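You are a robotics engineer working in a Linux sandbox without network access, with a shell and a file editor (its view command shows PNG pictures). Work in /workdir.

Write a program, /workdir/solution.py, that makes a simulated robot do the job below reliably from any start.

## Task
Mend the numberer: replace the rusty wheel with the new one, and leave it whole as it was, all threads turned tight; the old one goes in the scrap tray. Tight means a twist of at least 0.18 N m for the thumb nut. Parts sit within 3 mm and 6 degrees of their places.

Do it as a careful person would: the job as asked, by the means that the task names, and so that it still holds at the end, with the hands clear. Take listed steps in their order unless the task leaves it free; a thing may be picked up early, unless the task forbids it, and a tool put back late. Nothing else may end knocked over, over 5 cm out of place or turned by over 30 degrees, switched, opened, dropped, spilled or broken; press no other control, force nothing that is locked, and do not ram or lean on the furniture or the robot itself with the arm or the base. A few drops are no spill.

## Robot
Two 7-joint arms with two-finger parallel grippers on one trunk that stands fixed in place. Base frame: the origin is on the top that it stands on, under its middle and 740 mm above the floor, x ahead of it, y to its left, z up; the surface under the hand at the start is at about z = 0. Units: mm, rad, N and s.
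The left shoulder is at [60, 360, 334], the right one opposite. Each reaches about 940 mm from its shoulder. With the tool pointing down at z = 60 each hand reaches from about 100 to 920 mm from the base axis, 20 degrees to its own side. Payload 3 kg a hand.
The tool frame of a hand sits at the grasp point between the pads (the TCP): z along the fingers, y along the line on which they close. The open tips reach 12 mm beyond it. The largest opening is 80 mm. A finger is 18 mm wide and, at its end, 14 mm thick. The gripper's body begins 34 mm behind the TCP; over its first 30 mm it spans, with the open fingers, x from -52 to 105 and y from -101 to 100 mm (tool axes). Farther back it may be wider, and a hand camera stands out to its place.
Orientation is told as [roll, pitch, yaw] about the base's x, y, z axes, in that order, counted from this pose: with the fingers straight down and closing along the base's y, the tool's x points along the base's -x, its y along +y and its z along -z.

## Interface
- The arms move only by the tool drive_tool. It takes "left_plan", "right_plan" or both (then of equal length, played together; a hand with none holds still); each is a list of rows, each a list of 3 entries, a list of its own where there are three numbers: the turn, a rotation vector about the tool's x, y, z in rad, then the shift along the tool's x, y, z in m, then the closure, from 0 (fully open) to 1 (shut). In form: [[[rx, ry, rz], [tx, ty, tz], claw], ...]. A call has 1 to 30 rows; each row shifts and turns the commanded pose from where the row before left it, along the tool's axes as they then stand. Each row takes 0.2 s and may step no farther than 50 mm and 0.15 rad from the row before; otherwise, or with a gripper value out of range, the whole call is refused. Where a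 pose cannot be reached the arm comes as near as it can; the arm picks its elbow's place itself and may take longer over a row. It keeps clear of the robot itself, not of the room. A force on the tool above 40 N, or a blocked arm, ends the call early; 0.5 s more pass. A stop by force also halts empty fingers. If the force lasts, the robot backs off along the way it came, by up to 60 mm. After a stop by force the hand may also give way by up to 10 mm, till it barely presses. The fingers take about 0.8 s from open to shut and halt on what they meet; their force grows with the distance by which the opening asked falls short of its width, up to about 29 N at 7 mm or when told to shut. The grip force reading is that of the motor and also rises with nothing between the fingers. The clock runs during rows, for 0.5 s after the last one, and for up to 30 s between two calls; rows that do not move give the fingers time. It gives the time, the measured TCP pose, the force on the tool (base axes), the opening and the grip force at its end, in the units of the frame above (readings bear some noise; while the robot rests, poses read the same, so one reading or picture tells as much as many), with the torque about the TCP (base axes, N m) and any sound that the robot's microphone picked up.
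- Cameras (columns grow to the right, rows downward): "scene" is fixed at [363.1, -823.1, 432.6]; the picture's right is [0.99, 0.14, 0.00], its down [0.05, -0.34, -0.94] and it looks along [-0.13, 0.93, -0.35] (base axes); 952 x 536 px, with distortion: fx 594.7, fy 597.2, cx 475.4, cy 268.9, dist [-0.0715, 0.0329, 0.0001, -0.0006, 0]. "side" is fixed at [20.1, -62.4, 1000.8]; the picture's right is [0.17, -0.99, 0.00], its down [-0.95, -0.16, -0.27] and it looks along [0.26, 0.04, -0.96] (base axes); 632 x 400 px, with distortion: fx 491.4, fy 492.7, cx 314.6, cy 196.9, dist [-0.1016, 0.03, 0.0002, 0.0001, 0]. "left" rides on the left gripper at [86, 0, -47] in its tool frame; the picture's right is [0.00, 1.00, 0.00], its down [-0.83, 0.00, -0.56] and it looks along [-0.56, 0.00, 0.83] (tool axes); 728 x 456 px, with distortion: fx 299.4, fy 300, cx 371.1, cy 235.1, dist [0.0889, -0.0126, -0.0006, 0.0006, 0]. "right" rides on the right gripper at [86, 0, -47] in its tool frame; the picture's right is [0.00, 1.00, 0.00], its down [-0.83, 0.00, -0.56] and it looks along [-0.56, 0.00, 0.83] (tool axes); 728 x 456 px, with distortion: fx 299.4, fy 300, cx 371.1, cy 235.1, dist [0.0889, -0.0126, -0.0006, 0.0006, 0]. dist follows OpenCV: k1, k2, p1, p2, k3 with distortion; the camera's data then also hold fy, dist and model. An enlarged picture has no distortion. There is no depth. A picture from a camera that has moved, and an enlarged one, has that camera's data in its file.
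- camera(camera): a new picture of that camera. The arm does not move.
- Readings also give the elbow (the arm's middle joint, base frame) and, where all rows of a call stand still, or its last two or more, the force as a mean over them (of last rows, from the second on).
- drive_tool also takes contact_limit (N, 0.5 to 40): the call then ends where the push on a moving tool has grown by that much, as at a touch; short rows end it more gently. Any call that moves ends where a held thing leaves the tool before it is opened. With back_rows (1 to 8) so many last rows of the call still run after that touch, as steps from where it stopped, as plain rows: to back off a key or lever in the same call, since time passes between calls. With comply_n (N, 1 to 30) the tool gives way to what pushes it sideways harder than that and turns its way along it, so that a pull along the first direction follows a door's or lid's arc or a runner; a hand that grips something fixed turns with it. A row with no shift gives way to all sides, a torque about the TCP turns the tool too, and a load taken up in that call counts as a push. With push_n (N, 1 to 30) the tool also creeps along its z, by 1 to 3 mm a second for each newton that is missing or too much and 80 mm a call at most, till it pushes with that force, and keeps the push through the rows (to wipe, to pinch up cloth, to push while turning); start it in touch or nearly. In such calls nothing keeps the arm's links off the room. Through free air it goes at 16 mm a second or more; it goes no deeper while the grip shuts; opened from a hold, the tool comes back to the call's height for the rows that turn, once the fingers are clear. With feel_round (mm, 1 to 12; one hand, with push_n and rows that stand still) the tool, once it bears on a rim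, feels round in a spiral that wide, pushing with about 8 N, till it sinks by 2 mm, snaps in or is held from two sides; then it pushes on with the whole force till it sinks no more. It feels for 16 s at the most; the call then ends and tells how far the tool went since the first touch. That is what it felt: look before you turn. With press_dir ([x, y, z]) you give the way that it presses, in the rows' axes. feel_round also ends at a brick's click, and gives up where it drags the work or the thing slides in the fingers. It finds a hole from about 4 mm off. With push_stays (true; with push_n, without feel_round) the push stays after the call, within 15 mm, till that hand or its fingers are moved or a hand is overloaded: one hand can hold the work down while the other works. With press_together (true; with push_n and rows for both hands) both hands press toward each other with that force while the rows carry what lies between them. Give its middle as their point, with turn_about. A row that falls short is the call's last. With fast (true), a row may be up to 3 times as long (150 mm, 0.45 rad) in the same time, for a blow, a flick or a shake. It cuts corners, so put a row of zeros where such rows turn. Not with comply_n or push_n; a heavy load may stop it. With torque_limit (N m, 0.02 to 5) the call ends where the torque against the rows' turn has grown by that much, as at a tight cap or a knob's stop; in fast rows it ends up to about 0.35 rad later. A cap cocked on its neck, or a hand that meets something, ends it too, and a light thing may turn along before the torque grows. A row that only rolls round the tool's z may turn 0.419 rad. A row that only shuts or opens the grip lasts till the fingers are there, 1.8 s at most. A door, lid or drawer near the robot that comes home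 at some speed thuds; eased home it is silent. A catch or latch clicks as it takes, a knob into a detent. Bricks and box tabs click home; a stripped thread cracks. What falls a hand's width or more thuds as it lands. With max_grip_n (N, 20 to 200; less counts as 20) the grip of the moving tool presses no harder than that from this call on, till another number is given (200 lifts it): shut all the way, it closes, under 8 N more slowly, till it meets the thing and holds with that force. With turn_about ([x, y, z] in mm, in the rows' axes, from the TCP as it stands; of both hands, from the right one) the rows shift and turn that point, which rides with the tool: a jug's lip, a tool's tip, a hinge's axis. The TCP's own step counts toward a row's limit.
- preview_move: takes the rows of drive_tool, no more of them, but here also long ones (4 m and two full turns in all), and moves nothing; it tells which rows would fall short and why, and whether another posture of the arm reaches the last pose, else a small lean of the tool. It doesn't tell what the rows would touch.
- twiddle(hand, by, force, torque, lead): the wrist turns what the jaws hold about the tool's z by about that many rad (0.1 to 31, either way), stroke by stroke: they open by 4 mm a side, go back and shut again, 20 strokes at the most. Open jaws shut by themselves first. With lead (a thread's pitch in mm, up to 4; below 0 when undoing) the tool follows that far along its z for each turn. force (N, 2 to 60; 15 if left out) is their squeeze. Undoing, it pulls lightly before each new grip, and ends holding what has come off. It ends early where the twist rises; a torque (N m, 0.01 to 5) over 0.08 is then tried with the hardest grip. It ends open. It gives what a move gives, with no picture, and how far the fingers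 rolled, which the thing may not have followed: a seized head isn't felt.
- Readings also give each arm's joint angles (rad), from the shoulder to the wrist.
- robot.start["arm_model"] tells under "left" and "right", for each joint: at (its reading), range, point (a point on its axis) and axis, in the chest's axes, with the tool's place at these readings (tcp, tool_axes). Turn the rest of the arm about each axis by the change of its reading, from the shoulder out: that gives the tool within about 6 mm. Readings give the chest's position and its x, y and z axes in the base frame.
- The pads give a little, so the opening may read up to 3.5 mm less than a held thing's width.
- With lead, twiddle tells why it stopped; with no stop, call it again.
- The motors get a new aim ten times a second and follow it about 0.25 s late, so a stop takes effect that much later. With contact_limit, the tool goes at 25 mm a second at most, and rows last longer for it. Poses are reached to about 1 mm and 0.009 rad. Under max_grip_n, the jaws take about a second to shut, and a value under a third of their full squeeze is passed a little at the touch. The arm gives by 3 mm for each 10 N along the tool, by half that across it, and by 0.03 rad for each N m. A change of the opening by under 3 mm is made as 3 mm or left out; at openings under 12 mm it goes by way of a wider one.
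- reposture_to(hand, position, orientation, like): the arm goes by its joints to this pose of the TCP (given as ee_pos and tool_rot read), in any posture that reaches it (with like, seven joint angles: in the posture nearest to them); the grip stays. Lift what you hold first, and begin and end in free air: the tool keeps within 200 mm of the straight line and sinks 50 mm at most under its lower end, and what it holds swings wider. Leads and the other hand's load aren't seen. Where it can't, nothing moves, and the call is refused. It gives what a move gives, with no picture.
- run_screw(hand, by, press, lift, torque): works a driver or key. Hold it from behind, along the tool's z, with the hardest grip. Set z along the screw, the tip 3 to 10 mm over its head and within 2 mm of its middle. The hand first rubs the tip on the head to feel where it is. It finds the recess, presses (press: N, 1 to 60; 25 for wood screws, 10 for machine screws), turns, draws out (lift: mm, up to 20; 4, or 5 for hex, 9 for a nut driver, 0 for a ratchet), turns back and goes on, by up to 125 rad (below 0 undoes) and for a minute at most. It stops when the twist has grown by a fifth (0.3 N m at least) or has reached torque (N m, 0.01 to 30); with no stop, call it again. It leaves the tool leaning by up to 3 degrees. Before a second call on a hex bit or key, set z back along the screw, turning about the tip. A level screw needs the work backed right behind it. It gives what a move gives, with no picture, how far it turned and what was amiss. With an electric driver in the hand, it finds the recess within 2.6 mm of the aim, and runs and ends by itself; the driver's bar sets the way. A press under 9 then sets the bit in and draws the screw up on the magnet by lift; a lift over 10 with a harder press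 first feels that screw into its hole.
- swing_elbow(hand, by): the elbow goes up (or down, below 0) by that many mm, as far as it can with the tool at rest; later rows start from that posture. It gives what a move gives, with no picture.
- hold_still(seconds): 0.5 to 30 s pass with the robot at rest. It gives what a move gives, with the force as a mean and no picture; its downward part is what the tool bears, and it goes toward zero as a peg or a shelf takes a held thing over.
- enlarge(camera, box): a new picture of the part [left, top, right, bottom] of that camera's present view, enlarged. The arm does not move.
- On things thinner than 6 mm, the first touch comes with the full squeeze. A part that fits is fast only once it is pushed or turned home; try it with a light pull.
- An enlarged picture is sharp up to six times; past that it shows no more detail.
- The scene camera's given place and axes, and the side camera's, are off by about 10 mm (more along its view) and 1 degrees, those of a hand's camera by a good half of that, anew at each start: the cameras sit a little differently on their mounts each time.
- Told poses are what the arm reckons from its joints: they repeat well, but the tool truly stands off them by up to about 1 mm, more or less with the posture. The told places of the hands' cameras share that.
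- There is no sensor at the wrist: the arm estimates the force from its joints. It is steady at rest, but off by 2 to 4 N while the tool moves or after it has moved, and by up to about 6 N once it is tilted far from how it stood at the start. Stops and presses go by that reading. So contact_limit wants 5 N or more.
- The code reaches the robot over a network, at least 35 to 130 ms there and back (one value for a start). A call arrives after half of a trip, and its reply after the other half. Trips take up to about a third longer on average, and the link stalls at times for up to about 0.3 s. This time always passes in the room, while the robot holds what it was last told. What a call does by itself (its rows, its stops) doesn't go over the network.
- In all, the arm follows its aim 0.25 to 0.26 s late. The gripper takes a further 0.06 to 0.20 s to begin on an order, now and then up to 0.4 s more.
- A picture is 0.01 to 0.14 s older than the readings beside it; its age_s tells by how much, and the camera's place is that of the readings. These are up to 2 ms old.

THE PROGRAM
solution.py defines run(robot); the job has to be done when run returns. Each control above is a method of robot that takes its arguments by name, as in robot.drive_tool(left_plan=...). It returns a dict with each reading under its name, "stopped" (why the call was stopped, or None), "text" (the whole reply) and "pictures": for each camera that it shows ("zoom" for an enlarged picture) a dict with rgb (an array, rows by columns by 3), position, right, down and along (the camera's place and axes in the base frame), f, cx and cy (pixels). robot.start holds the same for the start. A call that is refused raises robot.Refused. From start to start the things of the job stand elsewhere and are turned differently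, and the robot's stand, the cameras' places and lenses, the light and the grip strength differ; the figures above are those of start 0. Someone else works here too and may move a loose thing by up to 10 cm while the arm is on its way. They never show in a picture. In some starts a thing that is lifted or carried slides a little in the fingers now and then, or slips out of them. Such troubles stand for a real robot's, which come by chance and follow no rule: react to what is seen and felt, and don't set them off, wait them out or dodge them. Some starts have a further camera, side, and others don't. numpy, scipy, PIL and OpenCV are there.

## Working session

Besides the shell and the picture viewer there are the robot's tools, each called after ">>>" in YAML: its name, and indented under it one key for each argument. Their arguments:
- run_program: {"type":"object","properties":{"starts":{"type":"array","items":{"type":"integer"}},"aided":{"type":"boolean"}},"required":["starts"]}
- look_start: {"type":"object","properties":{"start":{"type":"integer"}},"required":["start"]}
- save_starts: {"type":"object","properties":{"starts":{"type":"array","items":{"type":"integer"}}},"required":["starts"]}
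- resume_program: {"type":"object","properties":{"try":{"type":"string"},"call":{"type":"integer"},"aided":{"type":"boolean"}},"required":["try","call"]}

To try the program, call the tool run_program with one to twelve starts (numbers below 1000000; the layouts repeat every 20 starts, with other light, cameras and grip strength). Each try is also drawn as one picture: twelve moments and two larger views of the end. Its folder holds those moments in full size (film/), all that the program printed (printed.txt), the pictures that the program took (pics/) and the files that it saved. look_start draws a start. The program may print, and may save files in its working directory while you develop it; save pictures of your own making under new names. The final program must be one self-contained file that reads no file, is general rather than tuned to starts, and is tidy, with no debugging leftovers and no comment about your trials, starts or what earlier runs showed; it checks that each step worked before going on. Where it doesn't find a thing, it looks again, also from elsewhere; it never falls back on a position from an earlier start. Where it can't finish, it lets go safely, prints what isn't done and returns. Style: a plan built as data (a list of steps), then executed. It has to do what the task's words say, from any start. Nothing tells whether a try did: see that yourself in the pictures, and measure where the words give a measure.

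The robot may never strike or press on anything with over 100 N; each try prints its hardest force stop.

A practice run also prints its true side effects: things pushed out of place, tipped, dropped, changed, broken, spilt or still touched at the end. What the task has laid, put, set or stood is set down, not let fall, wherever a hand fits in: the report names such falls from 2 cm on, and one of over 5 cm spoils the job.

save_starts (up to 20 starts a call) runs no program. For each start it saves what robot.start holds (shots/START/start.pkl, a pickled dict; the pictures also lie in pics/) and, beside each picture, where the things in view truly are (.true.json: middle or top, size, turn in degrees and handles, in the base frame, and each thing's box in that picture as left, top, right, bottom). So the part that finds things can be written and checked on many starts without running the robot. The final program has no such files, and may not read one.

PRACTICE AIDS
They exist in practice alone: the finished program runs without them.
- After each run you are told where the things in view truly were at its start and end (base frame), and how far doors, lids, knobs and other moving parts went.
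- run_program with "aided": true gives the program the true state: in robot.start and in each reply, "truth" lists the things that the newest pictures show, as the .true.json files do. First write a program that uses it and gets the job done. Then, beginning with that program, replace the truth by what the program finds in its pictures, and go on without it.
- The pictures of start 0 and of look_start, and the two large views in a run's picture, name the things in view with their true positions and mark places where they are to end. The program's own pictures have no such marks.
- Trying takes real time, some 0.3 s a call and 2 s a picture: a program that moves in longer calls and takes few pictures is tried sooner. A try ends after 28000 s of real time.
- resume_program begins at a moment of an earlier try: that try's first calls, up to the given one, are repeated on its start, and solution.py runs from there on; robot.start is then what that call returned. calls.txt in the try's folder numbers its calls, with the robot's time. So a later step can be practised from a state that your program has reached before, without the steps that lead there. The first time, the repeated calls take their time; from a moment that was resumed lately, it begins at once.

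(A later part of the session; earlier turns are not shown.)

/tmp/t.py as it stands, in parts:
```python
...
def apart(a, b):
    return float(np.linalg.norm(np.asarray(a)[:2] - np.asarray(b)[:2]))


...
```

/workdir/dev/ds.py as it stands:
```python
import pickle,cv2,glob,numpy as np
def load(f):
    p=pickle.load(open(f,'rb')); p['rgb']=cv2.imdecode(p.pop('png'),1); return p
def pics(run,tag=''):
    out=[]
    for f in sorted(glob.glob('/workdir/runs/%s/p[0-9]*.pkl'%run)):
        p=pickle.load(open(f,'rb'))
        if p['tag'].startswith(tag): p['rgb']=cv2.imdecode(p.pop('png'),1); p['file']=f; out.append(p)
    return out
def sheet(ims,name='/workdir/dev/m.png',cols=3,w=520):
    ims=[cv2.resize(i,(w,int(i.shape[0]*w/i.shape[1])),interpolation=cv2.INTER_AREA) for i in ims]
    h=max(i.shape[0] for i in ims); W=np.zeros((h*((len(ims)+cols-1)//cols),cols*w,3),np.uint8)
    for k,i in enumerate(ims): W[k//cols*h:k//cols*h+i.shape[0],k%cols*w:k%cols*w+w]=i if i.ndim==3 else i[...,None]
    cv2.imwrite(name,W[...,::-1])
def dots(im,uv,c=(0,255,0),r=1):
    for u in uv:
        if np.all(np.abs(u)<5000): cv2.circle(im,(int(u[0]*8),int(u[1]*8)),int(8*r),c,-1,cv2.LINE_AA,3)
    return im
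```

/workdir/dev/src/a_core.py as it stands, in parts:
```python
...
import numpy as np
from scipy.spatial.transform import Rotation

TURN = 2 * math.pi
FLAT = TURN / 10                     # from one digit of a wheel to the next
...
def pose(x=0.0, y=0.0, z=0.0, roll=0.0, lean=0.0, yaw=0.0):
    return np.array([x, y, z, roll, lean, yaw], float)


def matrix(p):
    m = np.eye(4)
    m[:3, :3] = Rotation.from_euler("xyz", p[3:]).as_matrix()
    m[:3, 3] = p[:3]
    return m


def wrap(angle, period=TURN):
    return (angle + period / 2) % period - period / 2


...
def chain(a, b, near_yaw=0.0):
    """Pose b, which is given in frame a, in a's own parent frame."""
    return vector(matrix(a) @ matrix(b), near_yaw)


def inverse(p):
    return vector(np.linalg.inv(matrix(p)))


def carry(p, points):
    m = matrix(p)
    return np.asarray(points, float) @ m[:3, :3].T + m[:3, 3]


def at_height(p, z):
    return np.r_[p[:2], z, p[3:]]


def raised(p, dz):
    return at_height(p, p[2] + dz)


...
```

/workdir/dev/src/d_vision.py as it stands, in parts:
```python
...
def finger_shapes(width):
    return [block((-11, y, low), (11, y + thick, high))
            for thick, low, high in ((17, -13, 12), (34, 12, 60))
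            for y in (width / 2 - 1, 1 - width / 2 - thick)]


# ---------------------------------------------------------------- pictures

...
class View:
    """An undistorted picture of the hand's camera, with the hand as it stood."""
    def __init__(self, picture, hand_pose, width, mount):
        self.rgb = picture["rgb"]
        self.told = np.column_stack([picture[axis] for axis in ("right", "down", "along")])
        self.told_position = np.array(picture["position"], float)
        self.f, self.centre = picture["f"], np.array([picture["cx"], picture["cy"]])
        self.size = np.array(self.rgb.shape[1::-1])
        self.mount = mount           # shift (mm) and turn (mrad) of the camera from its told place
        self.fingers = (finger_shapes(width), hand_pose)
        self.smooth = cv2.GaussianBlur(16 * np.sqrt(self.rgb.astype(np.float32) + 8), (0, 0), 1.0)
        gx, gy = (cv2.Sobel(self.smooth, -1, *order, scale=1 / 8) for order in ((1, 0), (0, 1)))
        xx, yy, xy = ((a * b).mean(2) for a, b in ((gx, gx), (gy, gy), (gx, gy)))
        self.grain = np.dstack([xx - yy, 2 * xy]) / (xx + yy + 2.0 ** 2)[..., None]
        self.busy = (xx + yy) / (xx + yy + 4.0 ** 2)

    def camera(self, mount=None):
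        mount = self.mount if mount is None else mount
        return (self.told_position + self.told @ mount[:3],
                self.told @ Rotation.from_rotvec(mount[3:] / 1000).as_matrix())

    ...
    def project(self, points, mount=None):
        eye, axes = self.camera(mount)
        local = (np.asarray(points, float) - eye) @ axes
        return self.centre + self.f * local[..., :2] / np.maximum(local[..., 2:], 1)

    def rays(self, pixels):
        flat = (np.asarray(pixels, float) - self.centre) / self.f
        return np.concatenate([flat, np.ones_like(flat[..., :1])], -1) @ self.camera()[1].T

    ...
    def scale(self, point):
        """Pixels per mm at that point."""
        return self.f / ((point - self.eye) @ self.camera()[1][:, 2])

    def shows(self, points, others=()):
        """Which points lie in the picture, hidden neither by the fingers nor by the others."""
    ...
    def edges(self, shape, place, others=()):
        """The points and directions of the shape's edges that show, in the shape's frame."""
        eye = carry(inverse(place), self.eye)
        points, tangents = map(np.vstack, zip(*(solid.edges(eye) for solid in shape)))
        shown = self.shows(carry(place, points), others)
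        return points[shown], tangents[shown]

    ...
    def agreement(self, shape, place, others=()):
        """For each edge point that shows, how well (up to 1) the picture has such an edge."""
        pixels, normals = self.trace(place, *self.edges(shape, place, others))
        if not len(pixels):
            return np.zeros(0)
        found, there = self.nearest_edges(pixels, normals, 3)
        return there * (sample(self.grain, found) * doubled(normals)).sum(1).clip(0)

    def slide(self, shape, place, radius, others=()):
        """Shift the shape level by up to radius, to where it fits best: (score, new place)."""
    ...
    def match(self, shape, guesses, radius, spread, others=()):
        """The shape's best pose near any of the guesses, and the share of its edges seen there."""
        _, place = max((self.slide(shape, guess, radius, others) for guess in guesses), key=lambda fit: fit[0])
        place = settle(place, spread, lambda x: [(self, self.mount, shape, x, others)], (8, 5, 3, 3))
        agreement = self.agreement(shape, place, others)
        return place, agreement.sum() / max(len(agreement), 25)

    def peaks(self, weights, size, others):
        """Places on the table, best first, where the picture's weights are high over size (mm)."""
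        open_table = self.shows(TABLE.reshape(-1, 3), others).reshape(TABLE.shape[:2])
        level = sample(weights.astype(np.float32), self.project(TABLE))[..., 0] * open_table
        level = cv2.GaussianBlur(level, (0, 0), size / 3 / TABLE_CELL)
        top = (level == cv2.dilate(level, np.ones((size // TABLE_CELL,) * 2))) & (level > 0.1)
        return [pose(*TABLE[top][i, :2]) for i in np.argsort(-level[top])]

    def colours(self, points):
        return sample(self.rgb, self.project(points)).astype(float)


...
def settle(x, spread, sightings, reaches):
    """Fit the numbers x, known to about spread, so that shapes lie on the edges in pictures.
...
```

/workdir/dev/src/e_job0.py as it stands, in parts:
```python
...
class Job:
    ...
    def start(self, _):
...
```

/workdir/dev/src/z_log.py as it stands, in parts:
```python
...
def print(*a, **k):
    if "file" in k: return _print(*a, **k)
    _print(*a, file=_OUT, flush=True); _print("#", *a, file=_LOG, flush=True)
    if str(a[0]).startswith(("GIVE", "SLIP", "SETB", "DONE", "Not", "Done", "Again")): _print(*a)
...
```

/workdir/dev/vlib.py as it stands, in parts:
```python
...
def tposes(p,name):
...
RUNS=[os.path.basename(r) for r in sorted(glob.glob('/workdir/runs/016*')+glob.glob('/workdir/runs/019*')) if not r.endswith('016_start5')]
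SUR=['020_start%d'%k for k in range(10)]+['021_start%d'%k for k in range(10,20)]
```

View /workdir/dev/m.png

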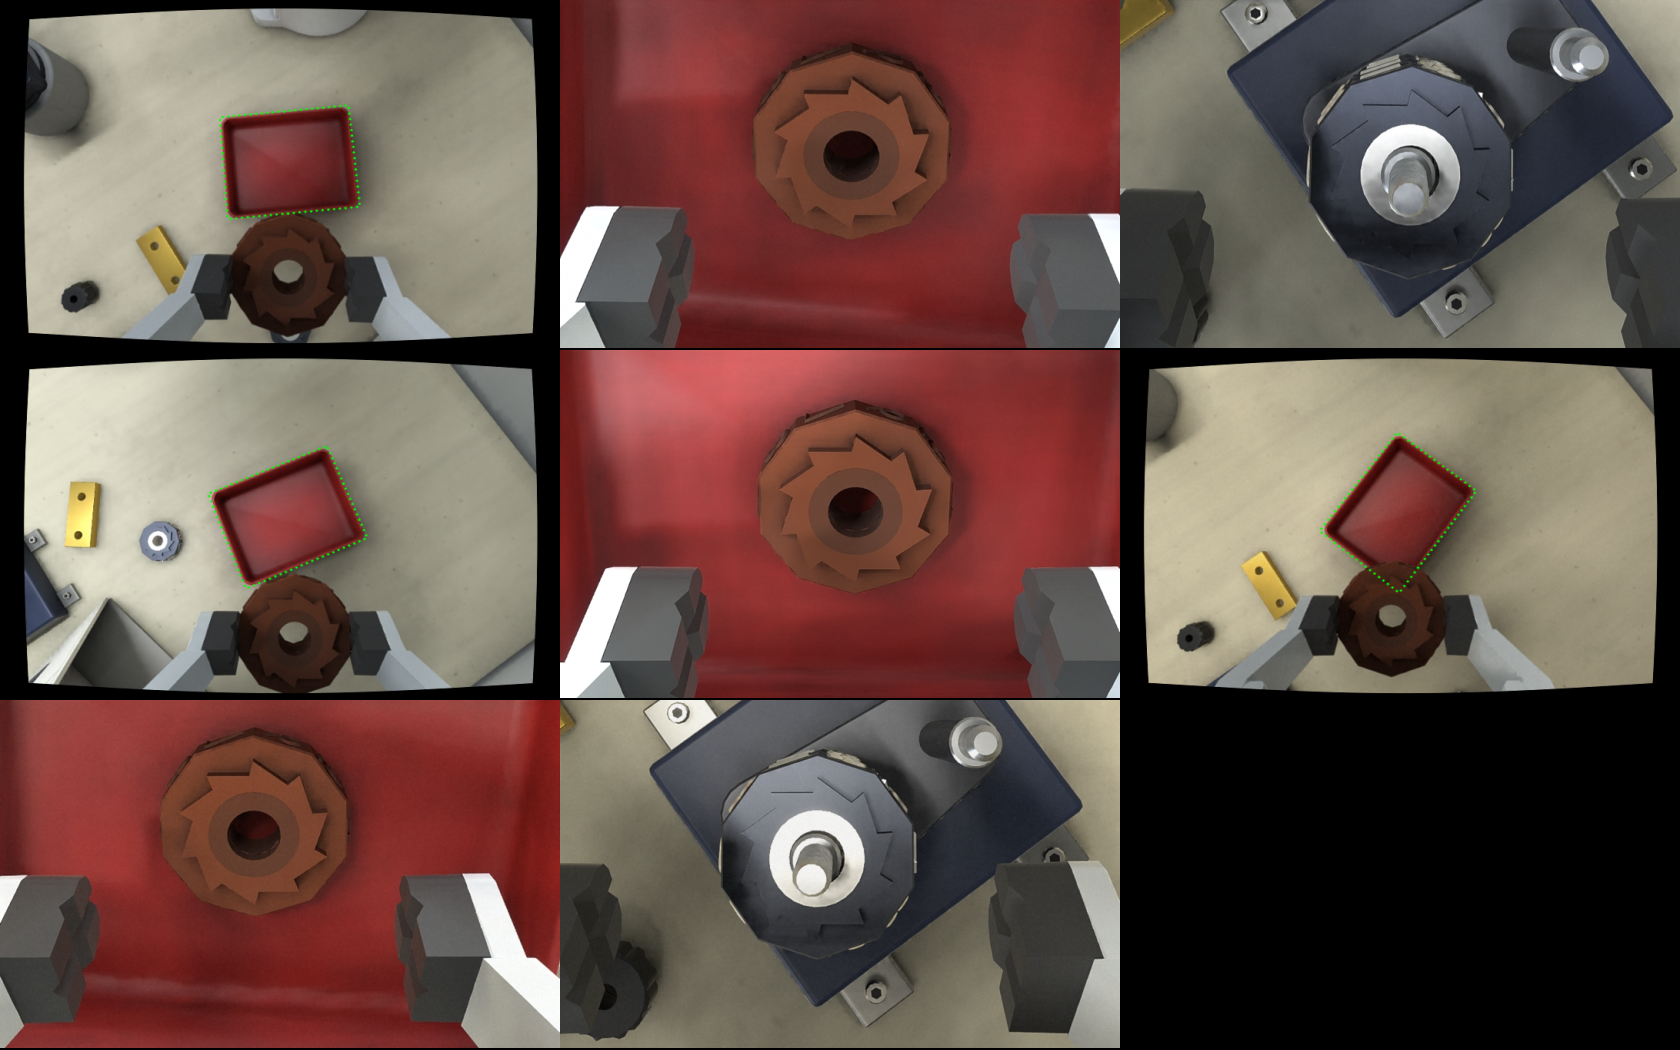

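```bash
cd /workdir/dev/src; cat > c_room.py <<'E'
# ---------------------------------------------------------------- shapes

def polygon(radius, corners, turn=0.0):
    angles = turn + np.arange(corners) * TURN / corners
    return radius * np.c_[np.cos(angles), np.sin(angles)]


def rectangle(x0, x1, y0, y1):
    return np.array([[x0, y0], [x1, y0], [x1, y1], [x0, y1]], float)


class Solid:
    """A convex prism with circles (x, radius, z) on its top and on its underside."""

    def __init__(self, outline, low, high, top=(), under=(), creases=False, spacing=2.0):
        sides = np.roll(outline, -1, 0) - outline
        lengths = np.linalg.norm(sides, axis=1)
        along = np.c_[sides / lengths[:, None], 0 * lengths]
        outward = np.cross(along, [0, 0, 1])
        self.normals = np.vstack([[0, 0, -1], [0, 0, 1], outward])
        self.offsets = np.r_[-low, high, (outward[:, :2] * outline).sum(1)]
        self.creases = creases

        def spread(length):
            n = max(1, round(length / spacing))
            return (np.arange(n) + 0.5) / n

        edges = []                   # point, direction, the two faces that meet there
        for i, (corner, side) in enumerate(zip(outline, sides)):
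            for face, z in enumerate((low, high)):
                edges += [[*(corner + t * side), z, *along[i], face, i + 2] for t in spread(lengths[i])]
            before = (i - 1) % len(outline)
            edges += [[*corner, low + t * (high - low), 0, 0, 1, before + 2, i + 2] for t in spread(high - low)]
        for face, circles in enumerate((under, top)):
            for x, r, z in circles:
                edges += [[x + r * math.cos(a), r * math.sin(a), z, -math.sin(a), math.cos(a), 0, face, -1]
                          for a in TURN * spread(1.5 * TURN * r)]
        edges = np.array(edges)
        self.points, self.tangents, self.faces = edges[:, :3], edges[:, 3:6], edges[:, 6:].astype(int)

    def edges(self, eye):
        facing = np.r_[self.normals @ eye > self.offsets, False][self.faces]
        shown = facing.any(1) if self.creases else facing[:, 0] != facing[:, 1]
        return self.points[shown], self.tangents[shown]

    def hides(self, points, eye):
        room = self.offsets - points @ self.normals.T
        rate = (eye - points) @ self.normals.T
        share = room / np.where(np.abs(rate) < 1e-9, 1e-9, rate)
        enter = np.where(rate < 0, share, 0).max(1)
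        leave = np.where(rate >= 0, share, 1).min(1)
        return (leave - np.maximum(enter, 0)) * np.linalg.norm(eye - points, axis=1) > 0.5


def block(low, high, margin=0.0):
    """A box that serves only to hide what lies behind it."""
    (x0, y0, z0), (x1, y1, z1) = np.subtract(low, margin), np.add(high, margin)
    return Solid(rectangle(x0, x1, y0, y1), z0, z1, spacing=1000)


def box_points(low, high, spacing=12):
    """Points on the faces of a box."""
    axes = [np.linspace(a, b, 1 + math.ceil((b - a) / spacing)) for a, b in zip(low, high)]
    grid = np.stack(np.meshgrid(*axes), -1).reshape(-1, 3)
    return grid[((grid == low) | (grid == high)).any(1)]


def box_distance(place, low, high, points):
    m = matrix(place)
    local = (points - m[:3, 3]) @ m[:3, :3]
    outside = np.maximum(low - local, local - high)
    return np.linalg.norm(np.maximum(outside, 0), axis=-1) + np.minimum(outside.max(-1), 0)


# ---------------------------------------------------------------- the parts and the room

WHEEL_COUNT = 5
WHEEL_HEIGHT = 12.0
BASE_TOP = 17.5
STACK_FOOT = 30.0
BRIDGE_SEAT = 91.0
NUT_SEAT = 100.0
THREAD_START = 108.6                 # where the nut rests before it is turned
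STUD_TIP = 111.0
POST = 46.0                          # from the spindle to the bridge's other support
PITCH = 1.25
TRAY_FLOOR = 4.0
LEAFLET_SLOPE = math.pi / 3
LEAFLET_SIZE = (310.0, 424.0)
LEAN = 0.66                          # lets the palm pass beside the stud


def grip(yaw, lean=0.0, x=0.0, z=0.0):
    """The hand's pose in a part's frame, with the finger tips just above z."""
    height = z + 1.1 + 12 * math.cos(lean) + 9 * abs(math.sin(lean))
    return chain(pose(x, yaw=yaw), pose(4.5 * lean, z=height, lean=lean))


@dataclass(eq=False)
class Kind:
    shape: list
    low: tuple                       # corners of the bounding box
    high: tuple
    yaws: np.ndarray                 # the turns in which it looks different
    width: float                     # between the pads
    opening: float
    grips: list
    seat_grips: list                 # those that suit the work on the spindle

    @property
    def middle(self):
        return np.add(self.low, self.high) / 2


LEANS = (0.0, 0.2, 0.4, LEAN, -0.25)
BRIDGE_OUTLINE = rectangle(-17.9, 59.8, -14.9, 14.9)
NUT_OUTLINE = polygon(14.95, 24)
WHEEL = Kind([Solid(polygon(24.0, 10, FLAT / 2), 0.4, 8.45,
                    top=[(0, 11.0, 12.0), (0, 6.4, 12.0)], under=[(0, 6.4, 0.0)])],
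             (-24, -24, 0), (24, 24, 12), np.arange(4) * FLAT / 4, 44.6, 58,
             [grip((k + 0.5) * FLAT, lean) for lean in LEANS for k in range(10)], [grip(1.5 * FLAT, LEAN)])
BRIDGE = Kind([Solid(BRIDGE_OUTLINE, 0, 9, creases=True,
                     top=[(0, 4.5, 9.0), (POST, 4.5, 9.0)], under=[(0, 4.5, 0.0), (POST, 4.5, 0.0)])],
              (-18, -15, 0), (60, 15, 9), np.arange(36) * math.pi / 36, 29.6, 44,
              [grip(yaw, lean, x) for lean in LEANS for x in (21, 4, 38) for yaw in (0, math.pi)], [grip(0, x=21)])
NUT = Kind([Solid(NUT_OUTLINE, 6.3, 15.8, top=[(0, 4.3, 17.0)], under=[(0, 4.3, 0.0)])],
           (-15, -15, 0), (15, 15, 17), np.zeros(1), 28.8, 44,
           [grip(k * TURN / 12, lean, z=4) for lean in LEANS for k in range(12)],
           [grip(k * TURN / 12, z=4) for k in range(12)])
BASE_SHAPE = [Solid(rectangle(-39.7, 74.7, -49.7, 49.7), 3.7, BASE_TOP, spacing=4)]
NUMBERER_SHAPE = BASE_SHAPE + [Solid(BRIDGE_OUTLINE, BRIDGE_SEAT, NUT_SEAT),
                               Solid(NUT_OUTLINE, NUT_SEAT + 6.3, NUT_SEAT + 15.8)]
TRAY_SHAPE = [Solid(rectangle(-68.5, 68.5, -53.5, 53.5), 0, 32, spacing=6)]


@dataclass(eq=False)
class Part:
    name: str
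    kind: Kind
    seat: np.ndarray                 # its place in the numberer's frame
    state: str = "seated"            # seated, askew (on the spindle), held, loose, lost or scrapped
    pose: np.ndarray = None          # in the base frame, when last seen
    held: np.ndarray = None          # in the hand's frame
    rusty: bool = False
    unread: bool = False             # it is not known which digit faces where


HAND_BODY = np.vstack([box_points(*corners) for corners in (
    ((-19, -101, 34), (19, 101, 50), 12),        # palm
    ((-27, -102, 50), (27, 102, 105), 20),
    ((28, -17, 34), (52, 17, 82), 12),           # block opposite the camera
    ((-101, -20, 40), (-80, 20, 60), 12),        # camera
    ((-110, -20, 60), (-72, 20, 85), 14),
    ((-72, -8, 62), (-27, 8, 95), 14),
    ((-70, -70, 105), (70, 70, 165), 30),        # wrist
    ((-100, -100, 185), (100, 100, 300), 50))])


def finger_boxes(opening):
    return [((-half, y, low), (half, y + thick, high))
            for half, thick, low, high in ((9, 14, -12, 10), (11, 26, 10, 34))
            for y in (opening / 2, -opening / 2 - thick)]


def hand_points(opening, load=None):
    points = [HAND_BODY] + [box_points(low, high, 9) for low, high in finger_boxes(opening)]
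    if load:
        points.append(carry(load.held, box_points(load.kind.low, load.kind.high)))
    return np.vstack(points)


class Room:
    """Where things stand, and how much room that leaves the hand."""

    def __init__(self, parts):
        self.parts = parts
        self.numberer = self.tray = self.leaflet = None

    def home(self, part):
        return chain(self.numberer, part.seat)

    def place_numberer(self, place):
        self.numberer = place
        for part in self.parts:
            if part.state == "seated":
                part.pose = self.home(part)

    def boxes(self, without=()):
        boxes = [(p.pose, p.kind.low, p.kind.high) for p in self.parts
                 if p.state not in ("held", "lost") and p.pose is not None and p not in without]
        if self.numberer is not None:
            boxes += [(self.numberer, (-40, -68, 0), (75, 68, 5)),
                      (self.numberer, (-40, -50, 0), (75, 50, BASE_TOP)),
                      (self.numberer, (-26, -26, 0), (58, 26, STACK_FOOT)),
                      (self.numberer, (-6, -6, 0), (6, 6, STUD_TIP)),
                      (self.numberer, (POST - 6, -6, 0), (POST + 6, 6, 103))]
        if self.tray is not None and "tray" not in without:
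            boxes += [(self.tray, (-70, y - 3, 0), (70, y + 3, 32)) for y in (-52, 52)]
            boxes += [(self.tray, (x - 3, -55, 0), (x + 3, 55, 32)) for x in (-67, 67)]
            boxes.append((self.tray, (-70, -55, 0), (70, 55, TRAY_FLOOR)))
        if self.leaflet is not None:
            boxes.append(self.leaflet)
        return boxes

    def clearance(self, points, without=()):
        """The least distance from the points (the last axis but one) to anything in the room."""
        return np.min([box_distance(*box, points).min(-1) for box in self.boxes(without)], axis=0)

    def room_along(self, way, body, without=()):
        return float(self.clearance(np.vstack([carry(p, body) for p in way]), without))


E
python - <<'E'
s=open('d_vision.py').read()
s=s[s.index("# ---------------------------------------------------------------- pictures"):]
s=s.replace("        self.fingers = (finger_shapes(width), hand_pose)\n","        self.hand_pose = hand_pose\n        self.fingers = ([block(low, high, 2) for low, high in finger_boxes(width)], hand_pose)\n")
s=s.replace("shown = self.shows(carry(place, points), others)\n        return points[shown]","shown = self.shows(carry(place, points), [*others, (shape, place)] if shape[1:] else others)\n        return points[shown]")
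open('d_vision.py','w').write(s)
E
cat > d_eyes.py <<'E'
# ---------------------------------------------------------------- digits

def arc(y, radius, start=0, end=360, tall=1.0):
    angles = np.radians(np.linspace(start, end, 18))
    return list(zip(radius * np.cos(angles), y + tall * radius * np.sin(angles)))


def drawn(stroke):
    """A digit's stroke (mm) as a picture with 4 pixels to the mm."""
    picture = np.zeros((96, 56), np.uint8)
    cv2.polylines(picture, [np.rint(np.multiply(stroke, 8) + (27.5, 47.5)).astype(np.int32)], False, 255, 11)
    return cv2.GaussianBlur(cv2.resize(picture.astype(np.float32), (28, 48), interpolation=cv2.INTER_AREA), (0, 0), 1)


NINE = arc(1.9, 2.55, -20, 340) + [(0.9, -2.6), (-1.7, -4.8)]
DIGITS = [drawn(stroke) for stroke in (
    arc(0, 2.5, tall=1.75),
    [(-1.7, 2.7), (0.2, 4.7), (0.2, -4.5)],
    arc(2.3, 2.35, 170, -40) + [(-2.6, -4.5), (2.6, -4.5)],
    arc(2.25, 2.2, 150, -90) + arc(-2.2, 2.45, 90, -155),
    [(1.2, -4.5), (1.2, 4.7), (-2.8, -1.8), (2.6, -1.8)],
    [(2.2, 4.2), (-1.9, 4.2)] + arc(-2, 2.55, 135, -150),
    np.negative(NINE),
    [(-2.5, 4.4), (2.5, 4.4), (-0.8, -4.5)],
    arc(2.3, 2.1, -90, 270) + arc(-2.15, 2.45, 90, 450),
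    NINE)]
FACE = np.stack(np.meshgrid(23.0, np.arange(-6.625, 6.7, 0.25), np.arange(0.525, 8.3, 0.25)), -1)[:, 0]


def facing_flats(view, place, others):
    """The flats of a wheel that show well: number, how squarely they are seen, and their picture."""
    for k in range(10):
        points = carry(place, carry(pose(yaw=k * FLAT), FACE))
        sight = view.eye - points.mean((0, 1))
        square = sight @ matrix(chain(place, pose(yaw=k * FLAT)))[:3, 0] / np.linalg.norm(sight)
        if square > 0.28 and view.shows(points[4::9, 4::8].reshape(-1, 3), others).all():
            yield k, square, view.colours(points)


def digit_shift(flats):
    """By how many digits the flats' print is ahead of their numbers, or None if that is unclear."""
    scores, weight = np.zeros(10), 1e-6
    for k, square, picture in flats:
        grey = np.sqrt(picture.mean(-1)).astype(np.float32)
        scores += square * np.roll([cv2.matchTemplate(grey, d, cv2.TM_CCOEFF_NORMED).max() for d in DIGITS], -k)
        weight += square
    second, best = np.sort(scores)[-2:] / weight
    return int(scores.argmax()) if best > 0.45 and best > second + 0.1 else None


def rustiness(colours):
    red, _, blue = np.median(colours.reshape(-1, 3), 0)
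    return math.log((red + 2) / (blue + 2))


# ---------------------------------------------------------------- finding things

SURE = 0.58                          # the share of a shape's edges that has to show
LEVEL = (4, 4, 0.4, 0.003, 0.003, 0.2)           # how far a fit may change a pose
FREE = (4, 4, 4, 0.1, 0.1, 0.2)
MOUNT_SPREAD = (5, 5, 6, 9, 9, 9)


def crossings(a, b):
    """The points that both views show, placed where their rays cross."""
    sift = cv2.SIFT_create(contrastThreshold=0.02)
    (keys_a, marks_a), (keys_b, marks_b) = (
        sift.detectAndCompute(cv2.cvtColor(view.rgb, cv2.COLOR_RGB2GRAY), None) for view in (a, b))
    pairs = cv2.BFMatcher(crossCheck=True).match(marks_a, marks_b)
    u, v = a.rays([keys_a[p.queryIdx].pt for p in pairs]), b.rays([keys_b[p.trainIdx].pt for p in pairs])
    normal = np.cross(u, v)
    size = np.linalg.norm(normal, axis=1) + 1e-9
    depth = (np.cross(b.eye - a.eye, v) * normal).sum(1) / size ** 2
    return (a.eye + u * depth[:, None])[(np.abs(normal @ (b.eye - a.eye)) < 4 * size) & (depth > 150)]


def is_red(view):
    return view.rgb[..., 0] > 1.7 * view.rgb[..., 1] + 8


class Eyes:
    """Finds things with the camera on the hand."""

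    def __init__(self, hand, room):
        self.hand, self.room = hand, room
        self.mount = np.zeros(6)
        picture = hand.robot.start["pictures"][hand.side]
        self.lens, self.bulge = View(picture, hand.pose, hand.width, self.mount), picture["dist"][0]

    def view(self, point=None, half=0.0):
        """A new picture: all of it, or enlarged to reach half (mm) from the point."""
        lens = self.lens
        middle = reach = lens.size / 2
        if point is not None:
            twin = carry(chain(lens.hand_pose, inverse(self.hand.pose)), point)
            flat = (lens.project(twin, self.mount) - lens.centre) / lens.f
            reach = reach * np.clip(half * lens.scale(twin) / reach[1], 0.17, 1)
            middle = np.clip(lens.centre + lens.f * flat * (1 + self.bulge * flat @ flat), reach, lens.size - reach)
        box = [int(v) for v in (*(middle - reach), *(middle + reach))]
        picture = self.hand.robot.enlarge(camera=self.hand.side, box=box)["pictures"]["zoom"]
        return View(picture, self.hand.pose, self.hand.width, self.mount)

    def covers(self, without=(), margin=0.0):
        """All that can stand between the camera and a thing."""
        boxes, load = self.room.boxes(without), self.hand.load
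        if load and load not in without:
            boxes.append((chain(self.hand.pose, load.held), load.kind.low, load.kind.high))
        return [([block(low, high, margin)], place) for place, low, high in boxes]

    def find_leaflet(self, a, b):
        """The leaflet's box, from the print that lies on a slope; its unseen ends count in full."""
        a.mount = b.mount = self.mount
        points = crossings(a, b)
        points = points[(points[:, 2] > 15) & (points[:, 2] < 290)]
        page = points[:0]
        for yaw in np.arange(-1.3, 1.3, 0.015):
            foot = points @ [math.cos(yaw), math.sin(yaw), -1 / math.tan(LEAFLET_SLOPE)]
            page = max([page, *(points[np.abs(foot - f) < 4] for f in foot)], key=len)
        if len(page) < 20:
            return None
        normal = np.linalg.svd(page - page.mean(0), full_matrices=False)[2][2]
        turn = pose(yaw=math.atan(normal[1] / normal[0]))
        ahead, across, up = carry(inverse(turn), page).T
        foot = np.median(ahead - up / math.tan(LEAFLET_SLOPE))
        (length, width), (right, left) = LEAFLET_SIZE, np.sort(across)[[1, -2]]
        return (chain(turn, pose(foot, lean=-LEAFLET_SLOPE)), (-8, left - width, -400), (length, right + width, 0))

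    def find_numberer(self, view):
        covers, ring = self.covers(), np.c_[polygon(9, 12), np.zeros(12)]
        for peak in view.peaks(view.busy * ~is_red(view), 100, self.covers(margin=20))[:3]:
            close = self.view(peak[:3], 120)
            place, _ = close.match(NUMBERER_SHAPE, [chain(peak + pose(yaw=yaw), pose(-17))
                                                    for yaw in np.arange(0, TURN, 0.12)], 35, LEVEL, covers)
            for guess in (place, chain(place, pose(38, yaw=math.pi))):
                place, share = close.match(NUMBERER_SHAPE, [guess], 30, LEVEL, covers)
                nut, bridge = (np.median(close.colours(carry(place, ring + at))[:, 0])
                               for at in ((0, 0, NUT_SEAT + 16), (POST, 0, NUT_SEAT)))
                if share > SURE and nut < 0.8 * bridge:
                    return at_height(place, 0) * [1, 1, 1, 0, 0, 1]
        return None

    def find_tray(self, view):
        covers = self.covers(["tray"])
        for peak in view.peaks(is_red(view), 100, covers)[:1]:
            guesses = [peak + pose(yaw=yaw) for yaw in np.arange(0, math.pi, 0.1)]
            place, share = view.match(TRAY_SHAPE, guesses, 35, LEVEL, covers)
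            if share > 0.45:
                return at_height(place, 0)
        return None

    def calibrate(self, views):
        """Fit the camera's mount and the numberer's place to views of it from all round."""
        def top(numberer):
            nut = (NUT.shape, raised(numberer, NUT_SEAT))
            return [(BRIDGE.shape, raised(numberer, BRIDGE_SEAT), [nut]), (*nut, [])]

        rough, middle = self.room.numberer, (21, 0, NUT_SEAT)
        shape, place, others = top(rough)[0]
        seen = [v.project(carry(at_height(v.slide(shape, place, 25, others)[1], 0), middle)) for v in views]
        spread = np.r_[MOUNT_SPREAD, 10, 10, 0.5, 0.05, [0.25] * 3 * len(views)]

        def misses(x):
            point = carry(rough + pose(*x[6:]), middle)
            return np.concatenate([x / spread[:8]] + [(v.project(point, x[:6]) - pixel) / (0.7 * v.scale(point))
                                                      for v, pixel in zip(views, seen)])

        def sightings(x):
            for view, wobble in zip(views, x[10:].reshape(-1, 3)):
                numberer = rough + pose(*(x[6:9] + wobble), yaw=x[9])
                for sighting in (*top(numberer), (BASE_SHAPE, numberer, [(tower, numberer)])):
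                    yield (view, x[:6], *sighting)

        tower = [block((-25, -25, STACK_FOOT), (25, 25, 117)), block((0, -15, BRIDGE_SEAT), (60, 15, NUT_SEAT))]
        x = np.zeros(len(spread))
        x[:8] = least_squares(misses, x[:8], loss="soft_l1").x
        x = settle(x, spread, sightings, (14, 10, 7, 5, 3, 3))
        shares = [view.agreement(*rest).mean() for view, _, *rest in sightings(x) if rest[0] is BRIDGE.shape]
        if min(shares) < 0.45 or np.mean(shares) < SURE:
            return None
        self.mount = x[:6]
        return at_height(rough + pose(*x[6:8], yaw=x[9]), 0)

    def sight(self, part, guesses, radius, spread=LEVEL, view=None):
        """The part's pose near one of the guesses, or None if it is not there."""
        kind, covers = part.kind, self.covers([part], -0.5)
        view = view or self.view(carry(guesses[0], kind.middle), 0.6 * (kind.high[0] - kind.low[0]) + radius + 6)
        place, share = view.match(kind.shape, guesses, radius, spread, covers)
        return place if share > SURE else None
E
sed -i 's/^from scipy.spatial.transform import Rotation/from scipy.optimize import least_squares\nfrom scipy.spatial.transform import Rotation/' a_core.py
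cd ..; cat >> vlib.py <<'E'
class FakeHand:
    load=None; side='left'
class FakeEyes(Eyes):
    def __init__(s,room,mount=np.zeros(6)): s.room=room; s.hand=FakeHand(); s.mount=np.array(mount,float)
    def use(s,p): s.p=p; s.hand.pose=p['hand']; return s.view()
    def view(s,point=None,half=0): return view(s.p,s.mount)
def parts():
    return [Part('w%d'%i,WHEEL,pose(z=30+12*i,yaw=math.pi)) for i in range(5)]+[Part('bridge',BRIDGE,pose(z=91)),Part('nut',NUT,pose(z=100))]
def ttray(P):
    tt=[t_ for p in P for t_ in p['truth'] if 'tray' in t_['name']][0]; return pose(*(tt.get('top') or tt['centre'])[:2],yaw=math.radians(tt['yaw']))
E
cat > t7.py <<'E'
from vlib import *
for run in SUR:
    P=pics(run,'survey'); room=Room(parts()); E=FakeEyes(room); t=time.time(); V=[E.use(p) for p in P]
    room.leaflet=E.find_leaflet(*V); N0=pose(*tposes(P[0],'thumb nut')[0][:2]); T0=ttray(P); out=[]
    T=[t_ for t_ in P[0]['truth'] if 'leaflet' in t_['name']][0]; L=chain(pose(*T['centre'][:2],yaw=math.radians(T['yaw'])+math.pi/2),pose(-97))
    pl,lo,hi=room.leaflet; out.append(carry(inverse(L),carry(pl,[[0,lo[1],0],[0,hi[1],0]]))[:,:2].ravel().round())
    for p in P:
        v=E.use(p); N=E.find_numberer(v); tr=E.find_tray(v)
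        out+=['N',None if N is None else (N-N0)[[0,1,5]],'T',None if tr is None else np.r_[(tr-T0)[:2],wrap(tr[5]-T0[5],math.pi)]]
    print(run[-7:],*out,'%.1f'%(time.time()-t))
E
python t7.py
```

```text
_start0 [   5. -229.    1.  221.] N [ 3.78  0.86 -0.  ] T [ 6.47 -1.62 -0.  ] N [ 3.39 -1.02 -0.  ] T [ 3.12 -3.34 -0.  ] 1.8
_start1 [  -8. -301.  -13.  278.] N [-6.7 -1.1 -0. ] T [-4.66 -1.07 -0.01] N [-5.8   0.07 -0.01] T [-3.74  1.32  0.  ] 1.7
_start2 [  -9. -258.   -9.  273.] N [-4.57  4.49 -0.02] T [-1.73  7.7  -0.01] N [-3.23  4.87 -0.01] T [-0.54 10.18 -0.01] 1.5
_start3 [   1. -222.  -10.  322.] N [-9.43  7.08  0.01] T [-13.91   3.4    0.01] N [-10.62   5.17   0.01] T [-13.72   1.55  -0.  ] 1.5
_start4 [  -2. -259.    2.  261.] N [ 5.21 -4.26  0.01] T [ 0.36 -3.41  0.  ] N [ 3.   -2.2   0.01] T [-0.76 -3.44  0.  ] 1.8
_start5 [ -12. -221.  -12.  286.] N [-0.55 -6.89 -0.01] T [2.59 1.94 0.  ] N [ 0.17 -2.4  -0.01] T [ 3.51  4.27 -0.  ] 1.7
_start6 [   0. -226.    1.  243.] N [ 3.97 -1.86 -0.  ] T [ 4.98 -1.35  0.01] N [ 4.42 -2.27  0.  ] T [ 5.3  -0.05  0.01] 1.7
_start7 [   1. -253.    3.  215.] N [ 6.23 -4.88  0.01] T [ 6.04 -5.97  0.  ] N [ 5.47 -4.41  0.01] T [ 5.65 -5.16  0.01] 1.7
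_start8 [   1. -224.    5.  226.] N [ 11.08 -10.26  -0.01] T [12.92 -8.03 -0.  ] N [11.93 -8.64 -0.  ] T [13.88 -7.8   0.  ] 1.6
_start9 [  -3. -279.   -3.  325.] N [ 0.56 -3.76 -0.01] T [ 0.82 -6.79  0.01] N [ 0.83 -5.2   0.  ] T [ 0.57 -7.41  0.01] 1.7
start10 [  -0. -266.   -2.  238.] N [ 2.69 -5.32  0.  ] T [ 1.21 -4.45  0.01] N [ 2.11 -4.42  0.  ] T [ 0.5  -3.25  0.02] 1.7
start11 [   3. -237.    6.  232.] N [ 0.71 -6.98 -0.01] T [ 4.62 -8.67  0.  ] N [ 1.88 -8.54 -0.01] T [ 5.01 -9.79 -0.  ] 1.7
start12 [   3. -228.   -3.  234.] N [2.01 3.32 0.  ] T [ 2.53  5.24 -0.01] N [2.39 3.47 0.  ] T [ 2.89  5.56 -0.  ] 1.7
start13 [  12. -223.   -8.  279.] N [0.64 7.   0.01] T [-2.62  7.16  0.01] N [-0.5   5.42  0.01] T [-3.99  9.12  0.01] 1.5
start14 [   3. -290.   11.  290.] N [ 5.38 -3.39 -0.  ] T [ 6.92 -4.73 -0.01] N [ 6.54 -4.55 -0.01] T [ 8.2  -5.9  -0.01] 1.4
start15 [   9. -229.    6.  324.] N [-2.71  1.56  0.02] T [-0.14 -2.11 -0.06] N [-2.32 -2.64 -0.  ] T [  1.34 -16.37  -0.01] 1.6
start16 [  -4. -300.   -3.  252.] N [-1.19 -8.65  0.01] T [ -3.21 -10.01   0.01] N [-2.5  -8.25  0.01] T [ -3.97 -10.45   0.02] 1.3
start17 [  -9. -271.   -8.  292.] N [-1.22 -1.22 -0.  ] T [-1.73  2.07  0.01] N [-0.8   0.97 -0.  ] T [-1.61  3.95  0.01] 1.4
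start18 [ -16. -230.   -3.  288.] N [-2.66 -3.59 -0.02] T [-0.45  3.22 -0.02] N [-0.2  -1.59 -0.02] T [ 2.09  6.02 -0.02] 1.6
start19 [  -0. -211.   -4.  225.] N [ 1.89 -2.52  0.01] T [0.4  2.41 0.  ] N [ 0.47 -0.57  0.  ] T [-0.42  4.62  0.  ] 1.8
```

```bash
cd /workdir/dev/src; python - <<'E'
s=open('d_vision.py').read()
s=s.replace('''        self.rgb = picture["rgb"]
''','''        self.picture, self.rgb = picture, picture["rgb"]
''').replace("        self.hand_pose = hand_pose\n","        self.hand_pose, self.width = hand_pose, width\n")
s=s.replace('''    def camera(self, mount=None):''','''    def silhouette(self, mask):
        """The same view, showing nothing but the mask."""
        rgb = np.dstack([mask.astype(np.uint8) * 200] * 3)
        return View({**self.picture, "rgb": rgb}, self.hand_pose, self.width, self.mount)

    def camera(self, mount=None):''')
open('d_vision.py','w').write(s)
s=open('d_eyes.py').read()
s=s.replace('''        covers = self.covers(["tray"])
        for peak in view.peaks(is_red(view), 100, covers)[:1]:''','''        covers, red = self.covers(["tray"]), is_red(view)
        for peak in view.peaks(red, 100, covers)[:1]:''').replace("view.match(TRAY_SHAPE, guesses, 35, LEVEL, covers)\n            if share > 0.45:","view.silhouette(red).match(TRAY_SHAPE, guesses, 35, LEVEL, covers)\n            if share > SURE:")
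s+='''
    def read_stack(self, views, wheels):
        """Note which of the wheels is rusty and how their digits stand."""
        flats = [[flat for view in views for flat in facing_flats(view, wheel.pose, self.covers([wheel]))]
                 for wheel in wheels]
        if not all(flats):
            return False
        rust = [rustiness(np.array([picture for _, _, picture in seen])) for seen in flats]
        shift = digit_shift(sum(flats, []))
        if shift is None or max(rust) < sorted(rust)[-2] + 0.2:
            return False
        for wheel, level in zip(wheels, rust):
            wheel.rusty = level == max(rust)
            wheel.seat[5] -= shift * FLAT
        return True

    def in_hand(self, part):
        """See how the part sits in the fingers now, and read its digits if they are unknown."""
        hand, shape = self.hand, part.kind.shape

        def place(x):
            return chain(hand.pose, chain(pose(*x[:3], lean=x[3]), part.held))

        view = self.view(carry(place(np.zeros(4)), part.kind.middle), 46)
        slid = view.slide(shape, place(np.zeros(4)), 7)[1]
        start = np.r_[(chain(inverse(hand.pose), slid) - part.held)[:3], 0]
        x = settle(start, (3, 0.5, 3, 0.06), lambda x: [(view, self.mount, shape, place(x), ())], (14, 10, 7, 5, 3, 3))
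        if view.agreement(shape, place(x)).mean() < SURE:
            return False
        shift = digit_shift(facing_flats(view, place(x), ())) if part.unread else None
        part.held = chain(inverse(hand.pose), place(x))
        if shift is not None:
            part.held, part.unread = chain(part.held, pose(yaw=-shift * FLAT)), False
        return True
'''
open('d_eyes.py','w').write(s)
E
cd ..; cat > t9.py <<'E'
from vlib import *
M=pickle.load(open('mounts2.pkl','rb')); M3={}
_ds=digit_shift
def digit_shift(flats):
    flats=list(flats); scores, weight = np.zeros(10), 1e-6
    for k, square, picture in flats:
        grey = np.sqrt(picture.mean(-1)).astype(np.float32)
        scores += square * np.roll([cv2.matchTemplate(grey, d, cv2.TM_CCOEFF_NORMED).max() for d in DIGITS], -k); weight += square
    global LAST; LAST=(len(flats),int(scores.argmax()),np.sort(scores)[-2:]/weight); return _ds(flats)
for run in RUNS:
    P=pics(run); room=Room(parts()); E=FakeEyes(room); cal=[p for p in P if p['tag']=='cal']; N0=pose(*tposes(cal[0],'thumb nut')[0][:2]); t=time.time()
    room.place_numberer(N0+pose(8,-9,yaw=.02)); V=[E.use(p) for p in cal]; N=E.calibrate(V); room.place_numberer(N); M3[run]=(E.mount,N)
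    W=room.parts[:5]; ok=E.read_stack(V,W)
    rust=[rustiness(np.array([f[2] for v in V for f in facing_flats(v,w.pose,E.covers([w]))])) for w in W]
    out=[run[4:],(N-N0)[[0,1,5]]*[1,1,1000],E.mount-M[run],ok,LAST,np.array(rust),'%.1f'%(time.time()-t)]
    print(*out)
    T=ttray(P); room.parts=[]
    out=[]
    for p in P:
        if p['tag'] in('tray','survey','survey2'):
            E.hand.load=None if p['held'] is None else Part('',WHEEL,None,held=p['held']); q=E.find_tray(E.use(p)); out.append(None if q is None else round(apart(q,T),1))
    E.hand.load=None
    for p in P:
        if p['tag']=='held:new wheel' and p['hand'][4]<.3:
            w=Part('',WHEEL,None,held=p['held'],unread=True); E.use(p); LAST=None; r=E.in_hand(w); out+=[r,LAST]
    print('    ',*out)
pickle.dump(M3,open('mounts3.pkl','wb'))
E
python t9.py
```

```text
numpy/_core/fromnumeric.py:3860: RuntimeWarning: Mean of empty slice.
  return _methods._mean(a, axis=axis, dtype=dtype,
numpy/_core/_methods.py:136: RuntimeWarning: invalid value encountered in divide
  ret = um.true_divide(
Traceback (most recent call last):
  File "/workdir/dev/t9.py", line 15, in <module>
    out=[run[4:],(N-N0)[[0,1,5]]*[1,1,1000],E.mount-M[run],ok,LAST,np.array(rust),'%.1f'%(time.time()-t)]
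                                                              ^^^^
NameError: name 'LAST' is not defined
```

```bash
cd /workdir/dev; python - <<'E'
s=open('src/d_eyes.py').read()
s=s.replace('''        flats = [[flat for view in views for flat in facing_flats(view, wheel.pose, self.covers([wheel]))]
                 for wheel in wheels]''','''        covers = self.covers(wheels)
        flats = [[flat for view in views for flat in facing_flats(view, wheel.pose, covers)] for wheel in wheels]''')
open('src/d_eyes.py','w').write(s)
E
sed -i 's/E.covers(\[w\])/E.covers(W)/' t9.py; python t9.py
```

```text
Traceback (most recent call last):
  File "/workdir/dev/t9.py", line 15, in <module>
    out=[run[4:],(N-N0)[[0,1,5]]*[1,1,1000],E.mount-M[run],ok,LAST,np.array(rust),'%.1f'%(time.time()-t)]
                                                              ^^^^
NameError: name 'LAST' is not defined
```

```bash
cd /workdir/dev; sed -i 's/^for run in RUNS:/import vlib; vlib.digit_shift=digit_shift\nfor run in RUNS:/' t9.py; python t9.py
```

```text
start2 [ 0.22 -0.12  0.99] [ 0.   -0.07  0.3  -0.4  -0.02 -0.1 ] False (20, 0, array([0.3 , 0.43])) [-0.02 -0.01  0.78  0.02  0.02] 0.8
     0.9 0.3 0.4 0.7 True (2, 0, array([0.58, 0.88])) True (2, 0, array([0.54, 0.86]))
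start3 [ 0.03  0.5  -0.04] [-0.03  0.09 -0.16 -0.02  0.15 -0.09] False (21, 0, array([0.28, 0.36])) [0.04 0.08 0.83 0.13 0.16] 0.8
     3.0 0.6 0.8
start4 [0.23 0.18 1.77] [-0.05  0.05 -0.07 -0.2   0.17 -0.97] True (25, 0, array([0.36, 0.68])) [0.04 0.04 0.8  0.05 0.07] 0.9
     1.6 1.1 0.6 1.6 True (2, 0, array([0.51, 0.81])) True (2, 0, array([0.55, 0.87]))
start6 [ 0.3  -0.01  5.3 ] [ 0.03  0.01  0.08 -0.12 -0.21 -0.09] True (24, 0, array([0.32, 0.55])) [ 0.02 -0.02  0.83  0.   -0.01] 0.8
     0.9 0.8 0.3 1.3 True (2, 0, array([0.53, 0.87])) True (2, 0, array([0.51, 0.83]))
start7 [0.37 0.12 3.76] [-0.    0.15 -0.04  0.33 -0.03 -0.73] True (25, 0, array([0.38, 0.64])) [0.14 0.15 0.89 0.15 0.15] 0.9
     1.0 0.4 0.5
start10 [-0.07 -0.22  8.43] [-0.1   0.02 -0.07 -0.19  0.42 -0.99] False (24, 0, array([0.3 , 0.44])) [0.02 0.02 0.87 0.12 0.11] 0.9
     2.4 0.8 2.0 3.1 5.0 True (2, 0, array([0.35, 0.67])) True (2, 0, array([0.43, 0.77]))
start11 [ 0.78 -0.03  0.13] [ 0.14  0.16 -0.24  0.23 -0.36  0.46] True (23, 0, array([0.35, 0.58])) [ 0.   -0.02  0.85 -0.02  0.  ] 0.9
     1.8 2.8 0.7 2.0 2.1 True (2, 0, array([0.38, 0.88])) True (2, 0, array([0.46, 0.83]))
start12 [-0.   -0.04  2.46] [-0.04  0.08 -0.02  0.08  0.16 -0.85] True (22, 0, array([0.33, 0.58])) [ 0.   -0.03  0.81  0.01  0.01] 0.9
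     2.1 2.2 0.4
start23 [-0.66 -0.13  3.62] [-0.03  0.04 -0.06 -0.08  0.1  -0.8 ] True (23, 0, array([0.34, 0.58])) [0.   0.   0.81 0.02 0.  ] 0.9
     1.8 1.6 1.5
start25 [-0.46 -0.08  1.71] [-0.02 -0.02  0.06 -0.3   0.04 -0.32] True (24, 0, array([0.33, 0.58])) [0.02 0.06 0.88 0.07 0.07] 0.9
     2.2 0.7 1.0 27.4
start27 [ 0.01 -0.28  1.07] [ 0.03  0.12 -0.09  0.28 -0.13 -0.22] True (23, 0, array([0.32, 0.52])) [ 0.   -0.02  0.75  0.06  0.06] 0.8
     0.7 1.2 1.1 0.6
start8 [-0.73 -0.52 -2.32] [ 0.02  0.02 -0.22 -0.42 -0.05  0.25] True (25, 0, array([0.34, 0.62])) [0.23 0.24 1.05 0.34 0.3 ] 1.0
     1.0 2.5 1.5 1.8 True (2, 0, array([0.55, 0.83]))
start9 [0.54 0.18 1.25] [-0.06  0.03  0.15  0.13  0.25 -0.77] False (20, 0, array([0.33, 0.44])) [0.08 0.14 0.99 0.12 0.14] 0.9
     1.8 1.5 1.0 1.8 True (2, 0, array([0.5 , 0.85])) True (2, 0, array([0.51, 0.83]))
```

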